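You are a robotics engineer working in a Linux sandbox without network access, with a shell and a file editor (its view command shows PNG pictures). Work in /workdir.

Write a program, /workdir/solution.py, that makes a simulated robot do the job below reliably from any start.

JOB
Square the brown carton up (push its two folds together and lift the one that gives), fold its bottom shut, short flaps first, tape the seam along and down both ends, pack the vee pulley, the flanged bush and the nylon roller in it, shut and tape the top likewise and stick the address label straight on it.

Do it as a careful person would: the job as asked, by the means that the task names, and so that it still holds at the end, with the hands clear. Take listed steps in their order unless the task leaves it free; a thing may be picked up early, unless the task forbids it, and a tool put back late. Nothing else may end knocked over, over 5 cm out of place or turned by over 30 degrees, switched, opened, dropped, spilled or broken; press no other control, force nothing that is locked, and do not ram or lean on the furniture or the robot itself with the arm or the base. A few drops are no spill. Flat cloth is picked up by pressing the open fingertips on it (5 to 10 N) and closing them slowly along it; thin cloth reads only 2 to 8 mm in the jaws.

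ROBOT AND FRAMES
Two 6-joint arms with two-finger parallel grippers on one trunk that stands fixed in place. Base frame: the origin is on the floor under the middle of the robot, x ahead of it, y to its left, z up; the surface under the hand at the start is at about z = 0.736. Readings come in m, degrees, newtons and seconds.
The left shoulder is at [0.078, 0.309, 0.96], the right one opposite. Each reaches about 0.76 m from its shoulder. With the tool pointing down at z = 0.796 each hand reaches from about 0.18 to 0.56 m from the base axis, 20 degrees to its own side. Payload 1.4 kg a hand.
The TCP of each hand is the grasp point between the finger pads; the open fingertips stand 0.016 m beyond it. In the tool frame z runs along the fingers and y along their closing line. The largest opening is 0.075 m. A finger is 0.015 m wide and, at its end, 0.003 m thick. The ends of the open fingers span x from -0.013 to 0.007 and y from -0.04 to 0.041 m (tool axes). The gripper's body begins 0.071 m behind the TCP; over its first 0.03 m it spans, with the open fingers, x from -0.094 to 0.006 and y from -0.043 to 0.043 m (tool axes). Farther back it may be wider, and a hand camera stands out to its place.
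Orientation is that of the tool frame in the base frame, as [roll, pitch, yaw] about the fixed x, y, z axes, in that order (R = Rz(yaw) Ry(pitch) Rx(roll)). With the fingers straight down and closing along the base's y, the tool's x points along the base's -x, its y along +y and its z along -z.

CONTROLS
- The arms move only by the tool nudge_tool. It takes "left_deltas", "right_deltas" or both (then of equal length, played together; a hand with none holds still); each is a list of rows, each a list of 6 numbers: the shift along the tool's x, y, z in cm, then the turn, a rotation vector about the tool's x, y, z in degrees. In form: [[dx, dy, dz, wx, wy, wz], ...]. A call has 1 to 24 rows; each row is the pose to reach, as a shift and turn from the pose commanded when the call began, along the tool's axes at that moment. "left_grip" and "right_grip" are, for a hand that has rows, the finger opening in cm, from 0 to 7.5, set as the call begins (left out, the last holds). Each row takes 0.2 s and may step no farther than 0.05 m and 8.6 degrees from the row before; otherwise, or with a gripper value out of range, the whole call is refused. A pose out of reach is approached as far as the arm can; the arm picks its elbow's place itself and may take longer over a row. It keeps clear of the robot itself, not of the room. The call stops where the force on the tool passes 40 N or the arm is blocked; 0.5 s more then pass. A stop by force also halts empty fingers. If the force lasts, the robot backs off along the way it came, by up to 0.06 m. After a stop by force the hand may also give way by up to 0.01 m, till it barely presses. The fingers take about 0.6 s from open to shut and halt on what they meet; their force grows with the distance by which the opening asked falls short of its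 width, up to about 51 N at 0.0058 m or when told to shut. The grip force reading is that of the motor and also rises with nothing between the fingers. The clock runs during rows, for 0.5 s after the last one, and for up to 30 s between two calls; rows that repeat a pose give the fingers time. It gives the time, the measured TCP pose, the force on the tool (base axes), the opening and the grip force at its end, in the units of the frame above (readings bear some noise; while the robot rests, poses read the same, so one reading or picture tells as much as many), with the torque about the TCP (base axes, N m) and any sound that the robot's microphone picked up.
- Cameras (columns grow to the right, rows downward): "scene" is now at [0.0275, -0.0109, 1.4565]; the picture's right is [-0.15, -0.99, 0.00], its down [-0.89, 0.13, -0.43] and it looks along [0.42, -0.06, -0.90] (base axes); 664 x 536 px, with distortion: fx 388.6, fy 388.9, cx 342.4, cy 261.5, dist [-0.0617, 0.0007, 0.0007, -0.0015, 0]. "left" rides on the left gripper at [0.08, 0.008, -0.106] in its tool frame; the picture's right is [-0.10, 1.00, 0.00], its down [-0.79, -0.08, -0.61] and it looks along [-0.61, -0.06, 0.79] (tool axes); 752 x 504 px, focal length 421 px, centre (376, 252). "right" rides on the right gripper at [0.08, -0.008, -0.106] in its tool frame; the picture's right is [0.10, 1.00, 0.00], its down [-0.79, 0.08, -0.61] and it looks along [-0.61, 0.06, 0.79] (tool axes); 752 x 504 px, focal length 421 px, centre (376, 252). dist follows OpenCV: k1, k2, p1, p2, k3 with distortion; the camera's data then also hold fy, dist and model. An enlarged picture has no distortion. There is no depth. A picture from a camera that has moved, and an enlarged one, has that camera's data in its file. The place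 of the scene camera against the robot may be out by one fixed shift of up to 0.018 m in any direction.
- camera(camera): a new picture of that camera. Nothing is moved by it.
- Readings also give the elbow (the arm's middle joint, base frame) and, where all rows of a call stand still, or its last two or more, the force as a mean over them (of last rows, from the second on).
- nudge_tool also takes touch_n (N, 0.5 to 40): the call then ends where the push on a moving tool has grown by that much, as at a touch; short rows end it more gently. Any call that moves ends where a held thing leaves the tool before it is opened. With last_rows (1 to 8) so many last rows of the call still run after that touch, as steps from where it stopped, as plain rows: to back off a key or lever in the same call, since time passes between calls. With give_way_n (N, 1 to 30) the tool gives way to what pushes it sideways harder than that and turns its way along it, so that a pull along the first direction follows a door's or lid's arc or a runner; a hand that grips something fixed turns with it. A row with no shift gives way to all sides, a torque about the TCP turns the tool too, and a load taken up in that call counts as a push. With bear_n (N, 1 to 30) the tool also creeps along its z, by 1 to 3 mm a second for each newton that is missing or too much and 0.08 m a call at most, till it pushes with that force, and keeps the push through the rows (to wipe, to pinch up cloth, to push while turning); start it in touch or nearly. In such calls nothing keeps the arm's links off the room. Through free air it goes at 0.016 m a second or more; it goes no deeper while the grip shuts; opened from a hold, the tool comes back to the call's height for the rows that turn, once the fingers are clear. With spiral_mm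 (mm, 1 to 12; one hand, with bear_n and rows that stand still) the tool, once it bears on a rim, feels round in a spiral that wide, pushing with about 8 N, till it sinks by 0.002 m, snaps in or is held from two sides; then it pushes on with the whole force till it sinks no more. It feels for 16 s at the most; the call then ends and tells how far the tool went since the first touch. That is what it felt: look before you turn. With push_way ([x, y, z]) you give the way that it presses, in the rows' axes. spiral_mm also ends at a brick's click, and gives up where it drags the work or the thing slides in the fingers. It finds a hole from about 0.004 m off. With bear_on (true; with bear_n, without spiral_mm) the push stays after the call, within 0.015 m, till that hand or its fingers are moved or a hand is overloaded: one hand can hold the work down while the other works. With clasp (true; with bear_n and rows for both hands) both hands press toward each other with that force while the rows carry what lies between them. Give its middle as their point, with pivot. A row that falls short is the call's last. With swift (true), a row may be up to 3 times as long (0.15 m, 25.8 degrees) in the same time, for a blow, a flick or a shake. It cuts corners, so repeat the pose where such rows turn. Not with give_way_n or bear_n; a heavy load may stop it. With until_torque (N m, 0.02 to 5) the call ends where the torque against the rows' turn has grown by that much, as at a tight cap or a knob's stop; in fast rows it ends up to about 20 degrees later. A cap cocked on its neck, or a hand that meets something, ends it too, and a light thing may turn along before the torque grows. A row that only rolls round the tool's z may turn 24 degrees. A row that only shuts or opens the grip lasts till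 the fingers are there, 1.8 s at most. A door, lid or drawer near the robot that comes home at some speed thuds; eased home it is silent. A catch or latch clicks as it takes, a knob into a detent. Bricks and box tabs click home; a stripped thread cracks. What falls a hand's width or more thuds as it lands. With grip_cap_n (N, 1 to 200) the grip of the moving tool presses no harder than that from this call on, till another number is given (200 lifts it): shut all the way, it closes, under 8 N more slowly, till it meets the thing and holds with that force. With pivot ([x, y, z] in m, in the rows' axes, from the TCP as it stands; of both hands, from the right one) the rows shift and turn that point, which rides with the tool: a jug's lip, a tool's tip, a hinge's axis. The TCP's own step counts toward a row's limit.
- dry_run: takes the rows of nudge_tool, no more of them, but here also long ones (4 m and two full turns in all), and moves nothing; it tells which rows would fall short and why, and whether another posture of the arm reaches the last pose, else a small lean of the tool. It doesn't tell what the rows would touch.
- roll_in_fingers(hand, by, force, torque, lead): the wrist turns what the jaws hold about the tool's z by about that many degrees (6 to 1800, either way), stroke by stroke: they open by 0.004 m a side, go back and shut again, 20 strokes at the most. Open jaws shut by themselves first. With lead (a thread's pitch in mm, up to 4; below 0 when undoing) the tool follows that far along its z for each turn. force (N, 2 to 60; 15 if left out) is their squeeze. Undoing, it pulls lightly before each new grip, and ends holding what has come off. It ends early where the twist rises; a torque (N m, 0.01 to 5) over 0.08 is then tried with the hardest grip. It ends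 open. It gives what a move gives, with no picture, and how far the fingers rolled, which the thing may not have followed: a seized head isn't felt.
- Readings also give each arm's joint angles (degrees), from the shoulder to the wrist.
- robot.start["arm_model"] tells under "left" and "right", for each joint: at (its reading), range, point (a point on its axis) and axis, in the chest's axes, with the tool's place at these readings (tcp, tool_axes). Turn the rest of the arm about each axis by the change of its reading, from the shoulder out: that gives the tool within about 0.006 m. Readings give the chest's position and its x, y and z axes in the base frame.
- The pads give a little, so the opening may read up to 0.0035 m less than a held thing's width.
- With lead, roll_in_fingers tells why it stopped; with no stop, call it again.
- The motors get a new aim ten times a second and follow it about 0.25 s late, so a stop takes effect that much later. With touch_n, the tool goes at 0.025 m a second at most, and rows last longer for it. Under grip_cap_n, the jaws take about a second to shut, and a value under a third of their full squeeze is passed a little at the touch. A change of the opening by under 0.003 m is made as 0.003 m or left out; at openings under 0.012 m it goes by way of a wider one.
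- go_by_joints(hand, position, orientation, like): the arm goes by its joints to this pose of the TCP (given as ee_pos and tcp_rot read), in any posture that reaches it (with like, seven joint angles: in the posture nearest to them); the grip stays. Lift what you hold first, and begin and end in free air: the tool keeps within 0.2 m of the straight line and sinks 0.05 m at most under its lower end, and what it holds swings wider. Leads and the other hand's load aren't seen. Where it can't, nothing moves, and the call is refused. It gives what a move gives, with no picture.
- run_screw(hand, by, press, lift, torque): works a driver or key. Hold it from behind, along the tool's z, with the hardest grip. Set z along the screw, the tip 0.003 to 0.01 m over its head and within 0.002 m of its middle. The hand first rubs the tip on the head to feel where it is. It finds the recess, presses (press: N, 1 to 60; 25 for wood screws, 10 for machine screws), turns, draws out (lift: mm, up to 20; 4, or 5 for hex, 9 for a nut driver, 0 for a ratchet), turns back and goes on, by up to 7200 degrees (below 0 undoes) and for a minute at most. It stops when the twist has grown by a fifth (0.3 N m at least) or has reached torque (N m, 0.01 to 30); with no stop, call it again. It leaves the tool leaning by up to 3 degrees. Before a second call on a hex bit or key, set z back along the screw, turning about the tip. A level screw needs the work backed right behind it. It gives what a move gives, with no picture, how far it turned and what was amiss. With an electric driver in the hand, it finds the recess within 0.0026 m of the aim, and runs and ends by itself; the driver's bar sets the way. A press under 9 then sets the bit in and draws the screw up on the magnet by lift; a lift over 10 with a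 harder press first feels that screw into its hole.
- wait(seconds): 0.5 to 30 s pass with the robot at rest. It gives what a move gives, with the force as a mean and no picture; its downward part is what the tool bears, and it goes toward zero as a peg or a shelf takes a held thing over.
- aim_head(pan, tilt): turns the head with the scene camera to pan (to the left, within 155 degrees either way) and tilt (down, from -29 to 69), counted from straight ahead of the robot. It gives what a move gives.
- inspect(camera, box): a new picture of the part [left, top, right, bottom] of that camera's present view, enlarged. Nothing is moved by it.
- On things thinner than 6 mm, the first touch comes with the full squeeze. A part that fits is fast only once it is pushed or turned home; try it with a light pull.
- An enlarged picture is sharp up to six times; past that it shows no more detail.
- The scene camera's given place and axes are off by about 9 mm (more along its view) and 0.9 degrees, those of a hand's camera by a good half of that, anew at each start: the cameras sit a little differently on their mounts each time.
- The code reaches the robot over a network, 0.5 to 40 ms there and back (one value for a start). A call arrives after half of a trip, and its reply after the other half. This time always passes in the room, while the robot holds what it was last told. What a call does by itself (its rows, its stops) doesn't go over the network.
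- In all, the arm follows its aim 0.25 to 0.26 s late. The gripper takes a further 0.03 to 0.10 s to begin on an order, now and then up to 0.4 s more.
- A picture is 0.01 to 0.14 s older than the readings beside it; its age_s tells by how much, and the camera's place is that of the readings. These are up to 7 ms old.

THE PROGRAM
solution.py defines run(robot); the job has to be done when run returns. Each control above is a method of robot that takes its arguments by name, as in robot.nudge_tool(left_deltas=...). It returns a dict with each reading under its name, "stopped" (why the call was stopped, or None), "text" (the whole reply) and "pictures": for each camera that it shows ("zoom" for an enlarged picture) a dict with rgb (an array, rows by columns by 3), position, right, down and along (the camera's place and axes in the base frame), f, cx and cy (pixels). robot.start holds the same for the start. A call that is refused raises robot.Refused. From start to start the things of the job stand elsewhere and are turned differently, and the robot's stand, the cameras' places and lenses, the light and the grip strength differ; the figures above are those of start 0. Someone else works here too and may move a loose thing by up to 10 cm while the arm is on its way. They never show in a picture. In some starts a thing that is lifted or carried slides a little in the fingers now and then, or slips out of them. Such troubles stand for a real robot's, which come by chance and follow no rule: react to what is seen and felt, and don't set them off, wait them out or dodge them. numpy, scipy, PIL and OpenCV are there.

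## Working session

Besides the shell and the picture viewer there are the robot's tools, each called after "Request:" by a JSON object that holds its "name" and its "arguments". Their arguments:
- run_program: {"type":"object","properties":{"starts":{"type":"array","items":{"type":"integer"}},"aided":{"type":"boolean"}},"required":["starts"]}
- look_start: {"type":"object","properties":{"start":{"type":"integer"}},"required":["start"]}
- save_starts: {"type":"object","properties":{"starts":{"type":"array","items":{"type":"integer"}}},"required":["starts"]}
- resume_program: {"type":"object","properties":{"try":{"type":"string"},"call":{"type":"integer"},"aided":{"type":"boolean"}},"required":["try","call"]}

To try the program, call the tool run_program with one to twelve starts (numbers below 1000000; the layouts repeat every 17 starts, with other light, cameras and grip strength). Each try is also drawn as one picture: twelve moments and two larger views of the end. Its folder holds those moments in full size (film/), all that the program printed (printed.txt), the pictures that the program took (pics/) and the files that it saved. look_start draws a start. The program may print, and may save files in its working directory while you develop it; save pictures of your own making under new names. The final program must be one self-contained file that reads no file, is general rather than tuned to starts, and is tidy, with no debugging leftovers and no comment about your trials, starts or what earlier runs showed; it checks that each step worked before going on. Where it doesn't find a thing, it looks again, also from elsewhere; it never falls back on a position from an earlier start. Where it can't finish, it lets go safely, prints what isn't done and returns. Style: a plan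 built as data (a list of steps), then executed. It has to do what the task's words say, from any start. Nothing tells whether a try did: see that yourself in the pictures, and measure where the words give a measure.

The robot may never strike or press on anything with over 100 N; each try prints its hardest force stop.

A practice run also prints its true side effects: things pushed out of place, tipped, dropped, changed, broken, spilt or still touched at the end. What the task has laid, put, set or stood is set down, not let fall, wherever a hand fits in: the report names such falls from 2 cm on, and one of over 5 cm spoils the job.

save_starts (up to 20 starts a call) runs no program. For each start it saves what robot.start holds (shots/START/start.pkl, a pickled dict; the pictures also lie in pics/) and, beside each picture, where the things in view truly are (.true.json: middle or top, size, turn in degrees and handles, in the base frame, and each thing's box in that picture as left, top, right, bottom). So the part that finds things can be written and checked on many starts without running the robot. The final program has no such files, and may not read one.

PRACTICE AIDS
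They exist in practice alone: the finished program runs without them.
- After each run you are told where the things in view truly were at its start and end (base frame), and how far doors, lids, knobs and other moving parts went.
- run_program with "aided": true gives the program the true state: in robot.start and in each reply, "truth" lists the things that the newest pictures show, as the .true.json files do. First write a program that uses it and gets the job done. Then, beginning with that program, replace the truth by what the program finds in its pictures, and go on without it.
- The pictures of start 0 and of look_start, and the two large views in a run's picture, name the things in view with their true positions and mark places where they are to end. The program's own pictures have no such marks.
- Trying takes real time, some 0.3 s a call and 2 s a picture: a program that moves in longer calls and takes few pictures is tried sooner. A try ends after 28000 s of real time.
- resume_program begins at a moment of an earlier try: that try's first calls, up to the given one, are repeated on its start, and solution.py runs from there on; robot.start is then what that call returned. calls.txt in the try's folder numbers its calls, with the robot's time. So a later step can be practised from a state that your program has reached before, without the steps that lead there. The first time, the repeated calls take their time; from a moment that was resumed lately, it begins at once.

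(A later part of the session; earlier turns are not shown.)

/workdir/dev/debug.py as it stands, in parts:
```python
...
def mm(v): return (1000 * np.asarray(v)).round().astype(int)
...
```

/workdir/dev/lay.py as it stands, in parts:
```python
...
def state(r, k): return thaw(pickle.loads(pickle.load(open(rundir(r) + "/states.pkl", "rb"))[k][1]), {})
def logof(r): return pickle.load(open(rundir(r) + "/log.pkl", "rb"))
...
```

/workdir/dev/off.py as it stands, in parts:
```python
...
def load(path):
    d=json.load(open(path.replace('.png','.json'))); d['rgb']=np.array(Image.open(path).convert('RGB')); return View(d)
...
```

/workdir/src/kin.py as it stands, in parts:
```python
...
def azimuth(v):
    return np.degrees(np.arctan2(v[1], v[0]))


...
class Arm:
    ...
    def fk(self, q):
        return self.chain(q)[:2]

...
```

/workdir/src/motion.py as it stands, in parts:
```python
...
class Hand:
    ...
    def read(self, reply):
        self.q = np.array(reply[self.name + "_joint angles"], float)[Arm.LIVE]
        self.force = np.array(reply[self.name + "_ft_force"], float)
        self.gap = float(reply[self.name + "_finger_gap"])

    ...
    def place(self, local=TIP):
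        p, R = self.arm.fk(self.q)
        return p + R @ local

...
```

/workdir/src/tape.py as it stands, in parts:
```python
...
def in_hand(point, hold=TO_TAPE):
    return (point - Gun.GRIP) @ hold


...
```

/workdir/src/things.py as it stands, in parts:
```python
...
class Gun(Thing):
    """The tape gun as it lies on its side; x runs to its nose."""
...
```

View /workdir/runs/083_start14/film.png

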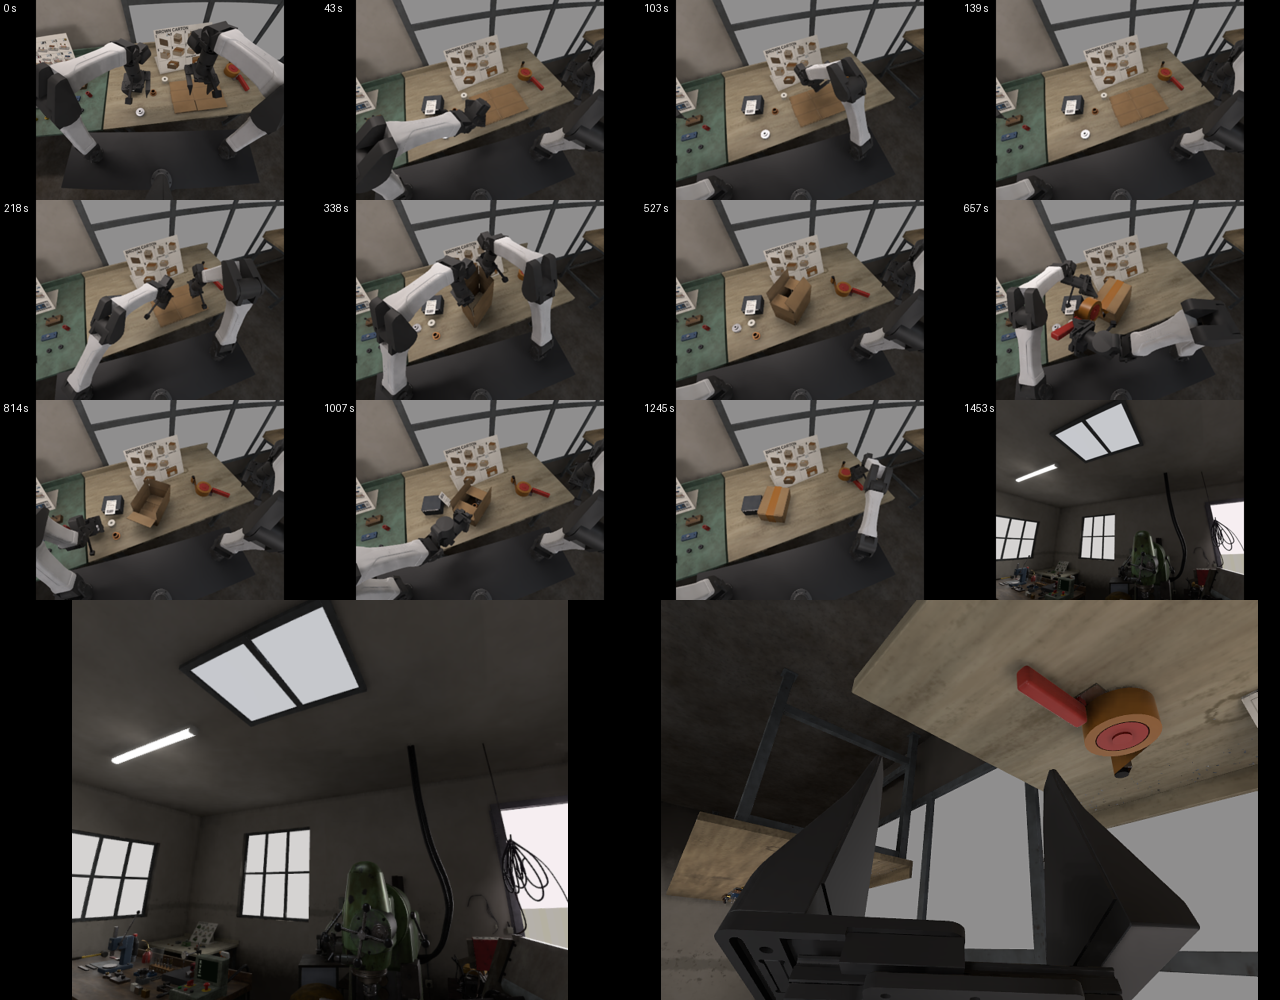

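```bash
cd /workdir && awk '/== 15/,/== 23/' runs/083_start14/say.txt | grep -v "heard\|drift" | cut -c1-170; python3 - <<'EOF'
import pickle
last=None
for n,name,kw,r in pickle.load(open('/workdir/runs/083_start14/log.pkl','rb')):
    for t in r.get('truth') or []:
        if t['name']=='address label' and t['centre']!=last:
            if n<480: print(n,t['centre'],r['left_ee_pos'],r['left_tcp_rot'])
            last=t['centre']
EOF
```

```text
407 == 15 pack the vee pulley t=806
409 see carton a=1.00 s=0.95 [ 0.44  -0.079  0.789] az=-38 nz=0 th=90 [  0   0   0 -60] err [-5 -6  1] -0.1 th -1 fl [-1  0 -1  0]
411 see vee pulley a=0.98 s=0.70 [0.4   0.298 0.739] 0 err [ 0 -4] 0.0
414 see vee pulley a=0.72 s=0.41 [0.395 0.298 0.739] 0 err [-5 -4] 0.0
416 gap 0.053
419 vee pulley [0.498, -0.12, 0.761] tilt 1 [ 71  -4 -27]
420 vee pulley [0.498, -0.12, 0.761] tilt 2 [ 71  -4 -27]
425 see carton a=1.00 s=0.95 [ 0.439 -0.079  0.789] az=-38 nz=0 th=90 [  0   0   0 -60] err [-6 -6  1] 0.5 th -1 fl [-1  0 -1  0]
427 see vee pulley a=0.94 s=0.62 [ 0.494 -0.127  0.746] 0 err [-4 -7] -0.0
427 == 16 pack the flanged bush t=838
429 see carton a=1.00 s=0.95 [ 0.44  -0.079  0.789] az=-38 nz=0 th=90 [  0   0   0 -60] err [-5 -5  1] 0.4 th -1 fl [-1  0 -1  0]
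431 see flanged bush a=0.81 s=0.04 [0.317 0.183 0.739] 0 err [-2 -2] -0.0
435 see flanged bush a=0.80 s=0.02 [0.316 0.181 0.739] 0 err [-3 -4] -0.0
437 gap 0.0314
440 flanged bush [0.453, -0.085, 0.761] tilt 2 [ 14  -4 -27]
441 flanged bush [0.452, -0.084, 0.76] tilt 7 [ 12  -4 -28]
446 see carton a=1.00 s=0.95 [ 0.44  -0.079  0.789] az=-38 nz=0 th=90 [  0   0   0 -60] err [-6 -5  1] 0.5 th -1 fl [-1  0 -1  0]
448 see flanged bush a=0.86 s=0.29 [ 0.446 -0.088  0.746] 0 err [-6 -4] 0.0
448 == 17 pack the nylon roller t=870
450 see carton a=1.00 s=0.95 [ 0.44  -0.079  0.789] az=-38 nz=0 th=90 [  0   0   0 -60] err [-6 -5  1] 0.5 th -1 fl [-1  0 -1  0]
452 see nylon roller a=0.99 s=0.53 [0.399 0.199 0.739] 0 err [-1 -4] 0.0
456 see nylon roller a=0.96 s=0.74 [0.398 0.199 0.739] 0 err [-2 -4] 0.0
458 gap 0.0559
458 at failure [ 0.445 -0.073  0.788] az=-38 nz=0 th=91 [  1   0   1 -60] gaps 56 75 lag [ 1 -1  0] [ 1 -1  0]
459 FAILED the fingers missed the nylon roller <- pack pick
468 see carton a=1.00 s=0.95 [ 0.44  -0.079  0.789] az=-38 nz=0 th=90 [  0   0   0 -60] err [-5 -5  1] 0.5 th -1 fl [-1  0 -1  0]
470 see nylon roller a=0.99 s=0.54 [0.399 0.199 0.739] 0 err [-1 -4] 0.0
473 see nylon roller a=0.96 s=0.74 [0.398 0.199 0.739] 0 err [-2 -4] 0.0
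475 gap 0.043
478 nylon roller [0.405, -0.048, 0.763] tilt 2 [-47  -5 -25]
479 nylon roller [0.404, -0.047, 0.763] tilt 2 [-48  -5 -25]
484 see carton a=1.00 s=0.95 [ 0.44  -0.079  0.789] az=-38 nz=0 th=90 [  0   0   0 -60] err [-5 -5  1] 0.5 th -1 fl [-1  0 -1  0]
486 see nylon roller a=0.99 s=0.73 [ 0.4   -0.052  0.746] 0 err [-4 -5] 0.0
486 == 18 fold the top's short flaps t=919
488 see carton a=1.00 s=0.95 [ 0.44  -0.079  0.789] az=-38 nz=0 th=90 [  0   0   0 -60] err [-6 -5  1] 0.5 th -1 fl [-1  0 -1  0]
495 pushed [ 0.441 -0.069  0.788] az=-38 nz=0 th=91 [  1  -1   1 135] gaps 75 3 lag [-41   5 -15] [ 4 -1  1]
496 clamped [ 0.438 -0.068  0.788] az=-37 nz=0 th=91 [  1  -1   1 135] gaps 40 3 lag [ -7   0 -11] [ 5 -1  0]
501 pushed [ 0.438 -0.068  0.788] az=-37 nz=0 th=91 [  1 140   1 135] gaps 39 75 lag [ -7  -2 -11] [ 18  -3 -11]
502 clamped [ 0.441 -0.07   0.788] az=-37 nz=0 th=91 [  1 140   1 135] gaps 39 39 lag [ -9   0 -11] [ 2 -4 -9]
509 see carton a=0.96 s=0.96 [ 0.434 -0.075  0.789] az=-37 nz=0 th=90 [ 0 85  0 85] err [-6 -5  1] -0.1 th -1 fl [-1  0 -1  3]
509 == 19 fold the top's first long flap t=983
511 see carton a=0.96 s=0.96 [ 0.434 -0.075  0.789] az=-37 nz=0 th=90 [ 0 85  0 85] err [-6 -5  1] 0.1 th -1 fl [-1  0 -1  3]
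513 clasped [ 0.44  -0.07   0.788] az=-37 nz=0 th=91 [ 1 85  1 82] gaps 0 0 lag [ -8 -39  11] [ 5 35 33]
514 down [ 0.444 -0.074  0.788] az=-44 nz=0 th=91 [ 1 85  1 82] gaps 0 0 lag [-11 -41   7] [ 8 38 35]
519 see carton a=0.95 s=0.96 [ 0.438 -0.079  0.789] az=-44 nz=0 th=90 [ 0 85  0 85] err [-6 -6  1] 0.2 th -1 fl [-1  0 -1  3]
523 pinched [ 0.442 -0.074  0.788] az=-43 nz=0 th=91 [ 0 85  1 82] gaps 3 0 lag [1 1 0] [ 1 -1  2]
526 holding [ 0.443 -0.074  0.788] az=-43 nz=0 th=91 [  0 104   1  98] gaps 3 75 lag [1 0 0] [ 0 -2 -8]
527 32 [ 0.443 -0.074  0.788] az=-43 nz=0 th=91 [ 31 104   1  98] gaps 3 75 lag [-25   3 -46] [ 0 -1 -7]
529 80 [ 0.448 -0.075  0.789] az=-45 nz=1 th=91 [70 89  1 88] gaps 3 75 lag [-25  -5 -55] [ 0 -1  3]
538 see carton a=0.96 s=0.96 [ 0.44  -0.078  0.789] az=-42 nz=0 th=90 [42 85  0 85]
538 == 20 fold the top's second long flap t=1050
540 see carton a=0.96 s=0.96 [ 0.44  -0.078  0.789] az=-42 nz=0 th=90 [42 85  0 85]
540 plan left in crease_long: miss 1 depth -16 off 21
544 pinched [ 0.445 -0.073  0.788] az=-41 nz=0 th=91 [40 87  0 85] gaps 3 75 lag [2 0 1] [0 1 0]
546 front down [ 0.445 -0.074  0.788] az=-41 nz=0 th=91 [90 90  0 90] gaps 3 0 lag [ 2 -1  1] [-17 -31 -39]
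547 32 [ 0.445 -0.073  0.788] az=-41 nz=0 th=91 [90 90 31 90] gaps 3 0 lag [-24   0 -44] [-17 -31 -39]
548 80 [ 0.448 -0.076  0.794] az=-41 nz=3 th=91 [90 90 64 90] gaps 4 0 lag [-35  -1 -64] [-23 -31 -40]
558 see carton a=0.98 s=0.98 [ 0.441 -0.077  0.789] az=-43 nz=0 th=90 [55 85 34 85]
558 == 21 tape the top t=1100
560 see gun a=0.88 s=0.94 [ 0.469 -0.504  0.739] 45 err [-8 -4] -1.8
562 see carton a=0.99 s=0.98 [ 0.442 -0.077  0.789] az=-43 nz=0 th=90 [55 85 35 85]
564 front down [ 0.447 -0.072  0.788] az=-42 nz=0 th=91 [90 90 36 90] gaps 30 0 lag [0 0 1] [-18 -31 -39]
567 both down [ 0.447 -0.072  0.788] az=-42 nz=0 th=91 [90 90 88 90] gaps 40 0 lag [-32  -8 -40] [-18 -31 -39]
570 shut [ 0.447 -0.072  0.788] az=-42 nz=0 th=91 [90 90 88 90] gaps 40 0 lag [-63  -7 -67] [-2  1 -4]
572 see carton a=0.98 s=0.73 [ 0.442 -0.077  0.789] az=-43 nz=0 th=90 [90 90 90 90] err [-5 -5  1] -0.4 th -1 fl [0 0 2 0]
574 see gun a=0.87 s=0.93 [ 0.469 -0.504  0.739] 45
579 gun taken gap 21.8 roller [ 364 -159  -56] true [ 356 -305 -200] F [-1. -0. -6.] [ 0.447 -0.073  0.788] az=-42 nz=0 th=91 [90 90 89 90]
582 gun ready gap 21.8 roller [150   0 -37] true [148   4 -35] F [-2. -0. -3.] [ 0.447 -0.073  0.788] az=-42 nz=0 th=91 [90 90 89 90]
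588 gun far end gap 21.8 roller [36 -6 12] true [35 -4 14] F [3. 2. 2.] [ 0.447 -0.072  0.788] az=-42 nz=0 th=91 [90 90 90 90]
588 plan left in hold_aside: miss 0 depth -7 off 25
596 gun seam gap 21.8 roller [-128    2  -19] true [-132    1  -22] F [ 1. -2. -2.] [ 0.447 -0.073  0.788] az=-42 nz=0 th=91 [90 90 90 90]
599 gun near end gap 21.8 roller [-115    4  -52] true [-121    6  -53] F [-8. -2.  1.] [ 0.447 -0.073  0.788] az=-42 nz=0 th=91 [90 90 90 90]
600 gun cut gap 21.8 roller [-114    5  -56] true [-122    7  -58] F [-7.  1. -2.] [ 0.447 -0.073  0.788] az=-42 nz=0 th=91 [90 90 90 90]
601 gun cut gap 21.8 roller [-114    5  -55] true [-122    6  -58] F [-6.  1. -5.] [ 0.447 -0.073  0.788] az=-42 nz=0 th=91 [90 90 90 90]
610 gun laid gap 21.8 roller [ 359 -158  -70] true [ 263 -467 -199] F [ 1. -1.  1.] [0.486 0.035 0.788] az=-23 nz=0 th=91 [90 90 90 90]
616 see carton a=0.98 s=0.98 [0.483 0.03  0.789] az=-24 nz=0 th=90 [90 90 90 90] err [-2 -5  0] -1.4 th -1 fl [0 0 0 0]
618 tape [0.45 0.39 0.35 0.43 0.44 0.45 0.44 0.43 0.4  0.34 0.32]
618 plan right in show: miss 1 depth -25 off 27
622 tape [0.51 0.48 0.51]
625 == 22 put the tape gun back t=1232
627 see gun a=0.87 s=0.93 [ 0.469 -0.504  0.739] 45 err [-9 -4] -1.8
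629 see gun a=0.87 s=0.94 [ 0.469 -0.504  0.739] 45 err [-9 -4] -1.8
633 gun taken gap 21.8 roller [ 113 -691 -151] true [ 167 -435 -190] F [ 4. -3. -7.] [0.486 0.035 0.788] az=-23 nz=0 th=91 [90 90 90 90]
635 gun laid gap 21.8 roller [ 154 -614 -162] true [ 452 -498 -160] F [-0. -1. -0.] [0.486 0.035 0.788] az=-23 nz=0 th=91 [90 90 90 90]
641 see gun a=0.92 s=0.94 [ 0.592 -0.576  0.739] 8
641 == 23 stick the label on t=1253Traceback (most recent call last):
  File "<stdin>", line 6, in <module>
KeyError: 'left_ee_pos'
```

```bash
cd /workdir && awk '$1>=599 && $1<=610' runs/083_start14/say.txt | cut -c1-120; cat > /tmp/t3.py <<'EOF'
exec(open('/workdir/dev/lay.py').read())
DRY=True
r='83_14'; job=state(r,21); rig=job.rig; c=job.carton; last=None
for n,name,kw,x in logof(r):
    T={t['name']:t for t in x.get('truth') or []}
    if 'left_ee_pos' in x:
        for h in rig.hands: h.read(x)
    if 453<=n<=482 and 'left_ee_pos' in x: print(n,name,T.get('address label',{}).get('centre'),T.get('nylon roller',{}).get('centre'),rig.left.place(),rig.left.arm.fk(rig.left.q)[1][:,2].round(2),rig.left.arm.fk(rig.left.q)[1][:,0].round(2),rig.left.gap)
    if 600<=n<=610: print(n,name,{k:len(v) for k,v in kw.items() if 'deltas' in k},T.get('brown carton',{}).get('centre'),'L',mm((rig.left.place()-c.rim)@c.axes),'roller',mm((rig.right.place(in_hand(Gun.ROLLER))-c.rim)@c.axes),rig.right.q.round(),x.get('heard'))
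print(job.things['label'].foot, azimuth(job.things['label'].axes[:,0]))
EOF
python3 /tmp/t3.py; python3 dev/tile.py 83_14 2 0.8 456 459 473 484
```

```text
599 ! nudge_tool stopped=None {'heard': 'rip, rip, snap, rip'}
599 gun near end gap 21.8 roller [-115    4  -52] true [-121    6  -53] F [-8. -2.  1.] [ 0.447 -0.073  0.788] az=-42 nz
600 gun cut gap 21.8 roller [-114    5  -56] true [-122    7  -58] F [-7.  1. -2.] [ 0.447 -0.073  0.788] az=-42 nz=0 th
601 ! nudge_tool stopped=None {'heard': 'snap'}
601 gun cut gap 21.8 roller [-114    5  -55] true [-122    6  -58] F [-6.  1. -5.] [ 0.447 -0.073  0.788] az=-42 nz=0 th
610 gun laid gap 21.8 roller [ 359 -158  -70] true [ 263 -467 -199] F [ 1. -1.  1.] [0.486 0.035 0.788] az=-23 nz=0 th=9
453 nudge_tool [0.486, 0.188, 0.813] [0.4, 0.203, 0.754] [0.382 0.203 0.841] [ 0.13 -0.05 -0.99] [-0.95  0.29 -0.14] 0.0454
454 nudge_tool [0.486, 0.188, 0.813] [0.4, 0.203, 0.754] [0.382 0.202 0.841] [ 0.13 -0.05 -0.99] [-0.95  0.29 -0.14] 0.0749
455 wait [0.486, 0.188, 0.813] [0.4, 0.203, 0.754] [0.382 0.202 0.841] [ 0.13 -0.05 -0.99] [-0.95  0.29 -0.14] 0.0749
457 nudge_tool [0.486, 0.188, 0.813] [0.4, 0.203, 0.754] [0.395 0.199 0.752] [ 0.15 -0.05 -0.99] [-0.96  0.22 -0.16] 0.0749
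458 nudge_tool [0.486, 0.188, 0.813] [0.4, 0.203, 0.754] [0.395 0.201 0.751] [ 0.16 -0.05 -0.99] [-0.97  0.2  -0.16] 0.0559
460 nudge_tool [0.486, 0.188, 0.813] [0.4, 0.203, 0.754] [0.395 0.202 0.751] [ 0.16 -0.04 -0.99] [-0.97  0.2  -0.16] 0.0559
461 nudge_tool [0.486, 0.188, 0.813] [0.4, 0.203, 0.754] [0.395 0.202 0.751] [ 0.16 -0.04 -0.99] [-0.97  0.2  -0.16] 0.0749
462 nudge_tool [0.486, 0.188, 0.813] [0.4, 0.203, 0.754] [0.384 0.205 0.877] [ 0.15 -0.04 -0.99] [-0.97  0.2  -0.15] 0.0749
463 nudge_tool [0.486, 0.188, 0.813] [0.4, 0.203, 0.754] [0.341 0.427 1.033] [ 0.45  0.22 -0.87] [-0.78 -0.38 -0.5 ] 0.0749
464 wait [0.486, 0.188, 0.813] [0.4, 0.203, 0.754] [0.34  0.429 1.034] [ 0.45  0.22 -0.86] [-0.78 -0.38 -0.5 ] 0.0749
465 go_by_joints [0.486, 0.188, 0.813] [0.4, 0.203, 0.754] [0.34  0.429 1.034] [ 0.45  0.22 -0.86] [-0.78 -0.38 -0.5 ] 0.0749
466 go_by_joints [0.486, 0.188, 0.813] [0.4, 0.203, 0.754] [0.34  0.429 1.034] [ 0.45  0.22 -0.86] [-0.78 -0.38 -0.5 ] 0.0749
467 wait [0.486, 0.188, 0.813] [0.4, 0.203, 0.754] [0.34  0.429 1.034] [ 0.45  0.22 -0.86] [-0.78 -0.38 -0.5 ] 0.0749
469 wait [0.486, 0.188, 0.813] [0.4, 0.203, 0.754] [0.34  0.429 1.034] [ 0.45  0.22 -0.86] [-0.78 -0.38 -0.5 ] 0.0749
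471 nudge_tool [0.486, 0.188, 0.813] [0.4, 0.203, 0.754] [0.382 0.203 0.84 ] [ 0.13 -0.04 -0.99] [-0.95  0.29 -0.14] 0.0749
472 wait [0.486, 0.188, 0.813] [0.4, 0.203, 0.754] [0.382 0.203 0.84 ] [ 0.13 -0.04 -0.99] [-0.95  0.29 -0.14] 0.0749
474 nudge_tool [0.486, 0.188, 0.813] [0.4, 0.203, 0.754] [0.395 0.199 0.751] [ 0.16 -0.05 -0.99] [-0.96  0.21 -0.16] 0.0749
475 nudge_tool [0.487, 0.185, 0.822] [0.4, 0.203, 0.754] [0.398 0.201 0.75 ] [ 0.17 -0.05 -0.98] [-0.96  0.2  -0.18] 0.043
476 nudge_tool [0.47, 0.182, 0.897] [0.382, 0.208, 0.84] [0.379 0.204 0.837] [ 0.12 -0.04 -0.99] [-0.95  0.28 -0.13] 0.043
477 nudge_tool [0.544, 0.098, 0.786] [0.384, -0.028, 0.959] [ 0.38  -0.031  0.957] [ 0.17 -0.13 -0.98] [-0.77  0.6  -0.21] 0.043
478 nudge_tool [0.544, 0.098, 0.786] [0.405, -0.048, 0.763] [ 0.402 -0.05   0.762] [ 0.11 -0.09 -0.99] [-0.78  0.61 -0.14] 0.0432
479 nudge_tool [0.544, 0.098, 0.786] [0.404, -0.047, 0.763] [ 0.402 -0.05   0.762] [ 0.11 -0.09 -0.99] [-0.78  0.61 -0.14] 0.0571
480 nudge_tool [0.544, 0.098, 0.786] [0.404, -0.047, 0.763] [ 0.381 -0.033  0.956] [ 0.16 -0.14 -0.98] [-0.77  0.6  -0.21] 0.0571
481 nudge_tool [0.544, 0.098, 0.786] [0.404, -0.047, 0.763] [0.339 0.428 1.036] [ 0.46  0.22 -0.86] [-0.78 -0.38 -0.5 ] 0.0571
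482 wait [0.544, 0.098, 0.786] [0.404, -0.047, 0.763] [0.339 0.429 1.036] [ 0.45  0.22 -0.86] [-0.78 -0.38 -0.5 ] 0.0571
600 nudge_tool {'right_deltas': 4, 'left_deltas': 4} [0.396, -0.13, 0.788] L [-62  62  -2] roller [-114    5  -56] [ 73.  20. 148. -80. 115. -41.] None
601 nudge_tool {'right_deltas': 2, 'left_deltas': 2} [0.396, -0.13, 0.788] L [-62  62  -2] roller [-114    5  -55] [ 71.  18. 149. -79. 113. -37.] snap
602 nudge_tool {'right_deltas': 6, 'left_deltas': 6} [0.396, -0.13, 0.788] L [-60  61   0] roller [-140    5  -37] [ 75.  14. 146. -73. 116. -37.] None
603 nudge_tool {'left_deltas': 10} [0.407, -0.096, 0.81] L [-59  91  47] roller [-140    5  -38] [ 75.  14. 146. -73. 116. -37.] None
604 nudge_tool {'left_deltas': 13} [0.457, -0.036, 0.788] L [-419  301  200] roller [-142    4  -38] [ 75.  14. 146. -72. 117. -37.] None
605 wait {} [0.457, -0.036, 0.788] L [-419  301  200] roller [-142    4  -38] [ 75.  14. 146. -72. 117. -37.] None
606 nudge_tool {'right_deltas': 7} [0.457, -0.036, 0.788] L [-419  301  200] roller [-152    4   49] [ 77.  -2. 137. -47. 119. -37.] None
607 nudge_tool {'right_deltas': 24} [0.457, -0.036, 0.788] L [-419  301  200] roller [168  13 104] [-10.  28.  76.  39.  96.  66.] None
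608 nudge_tool {'right_deltas': 10} [0.457, -0.036, 0.788] L [-419  301  200] roller [ 358 -155   12] [-38.  46.  71.  60.  91.  96.] None
609 nudge_tool {'right_deltas': 4} [0.457, -0.036, 0.788] L [-419  301  200] roller [ 360 -156  -46] [-38.  50.  77.  50.  91.  96.] None
610 nudge_tool {'right_deltas': 4} [0.457, -0.036, 0.788] L [-419  301  200] roller [ 359 -157  -70] [-38.  52.  78.  46.  92.  96.] None
[0.486 0.183 0.739] -10.530413102242905
/workdir/runs/083_start14 4 (1202, 856)
```

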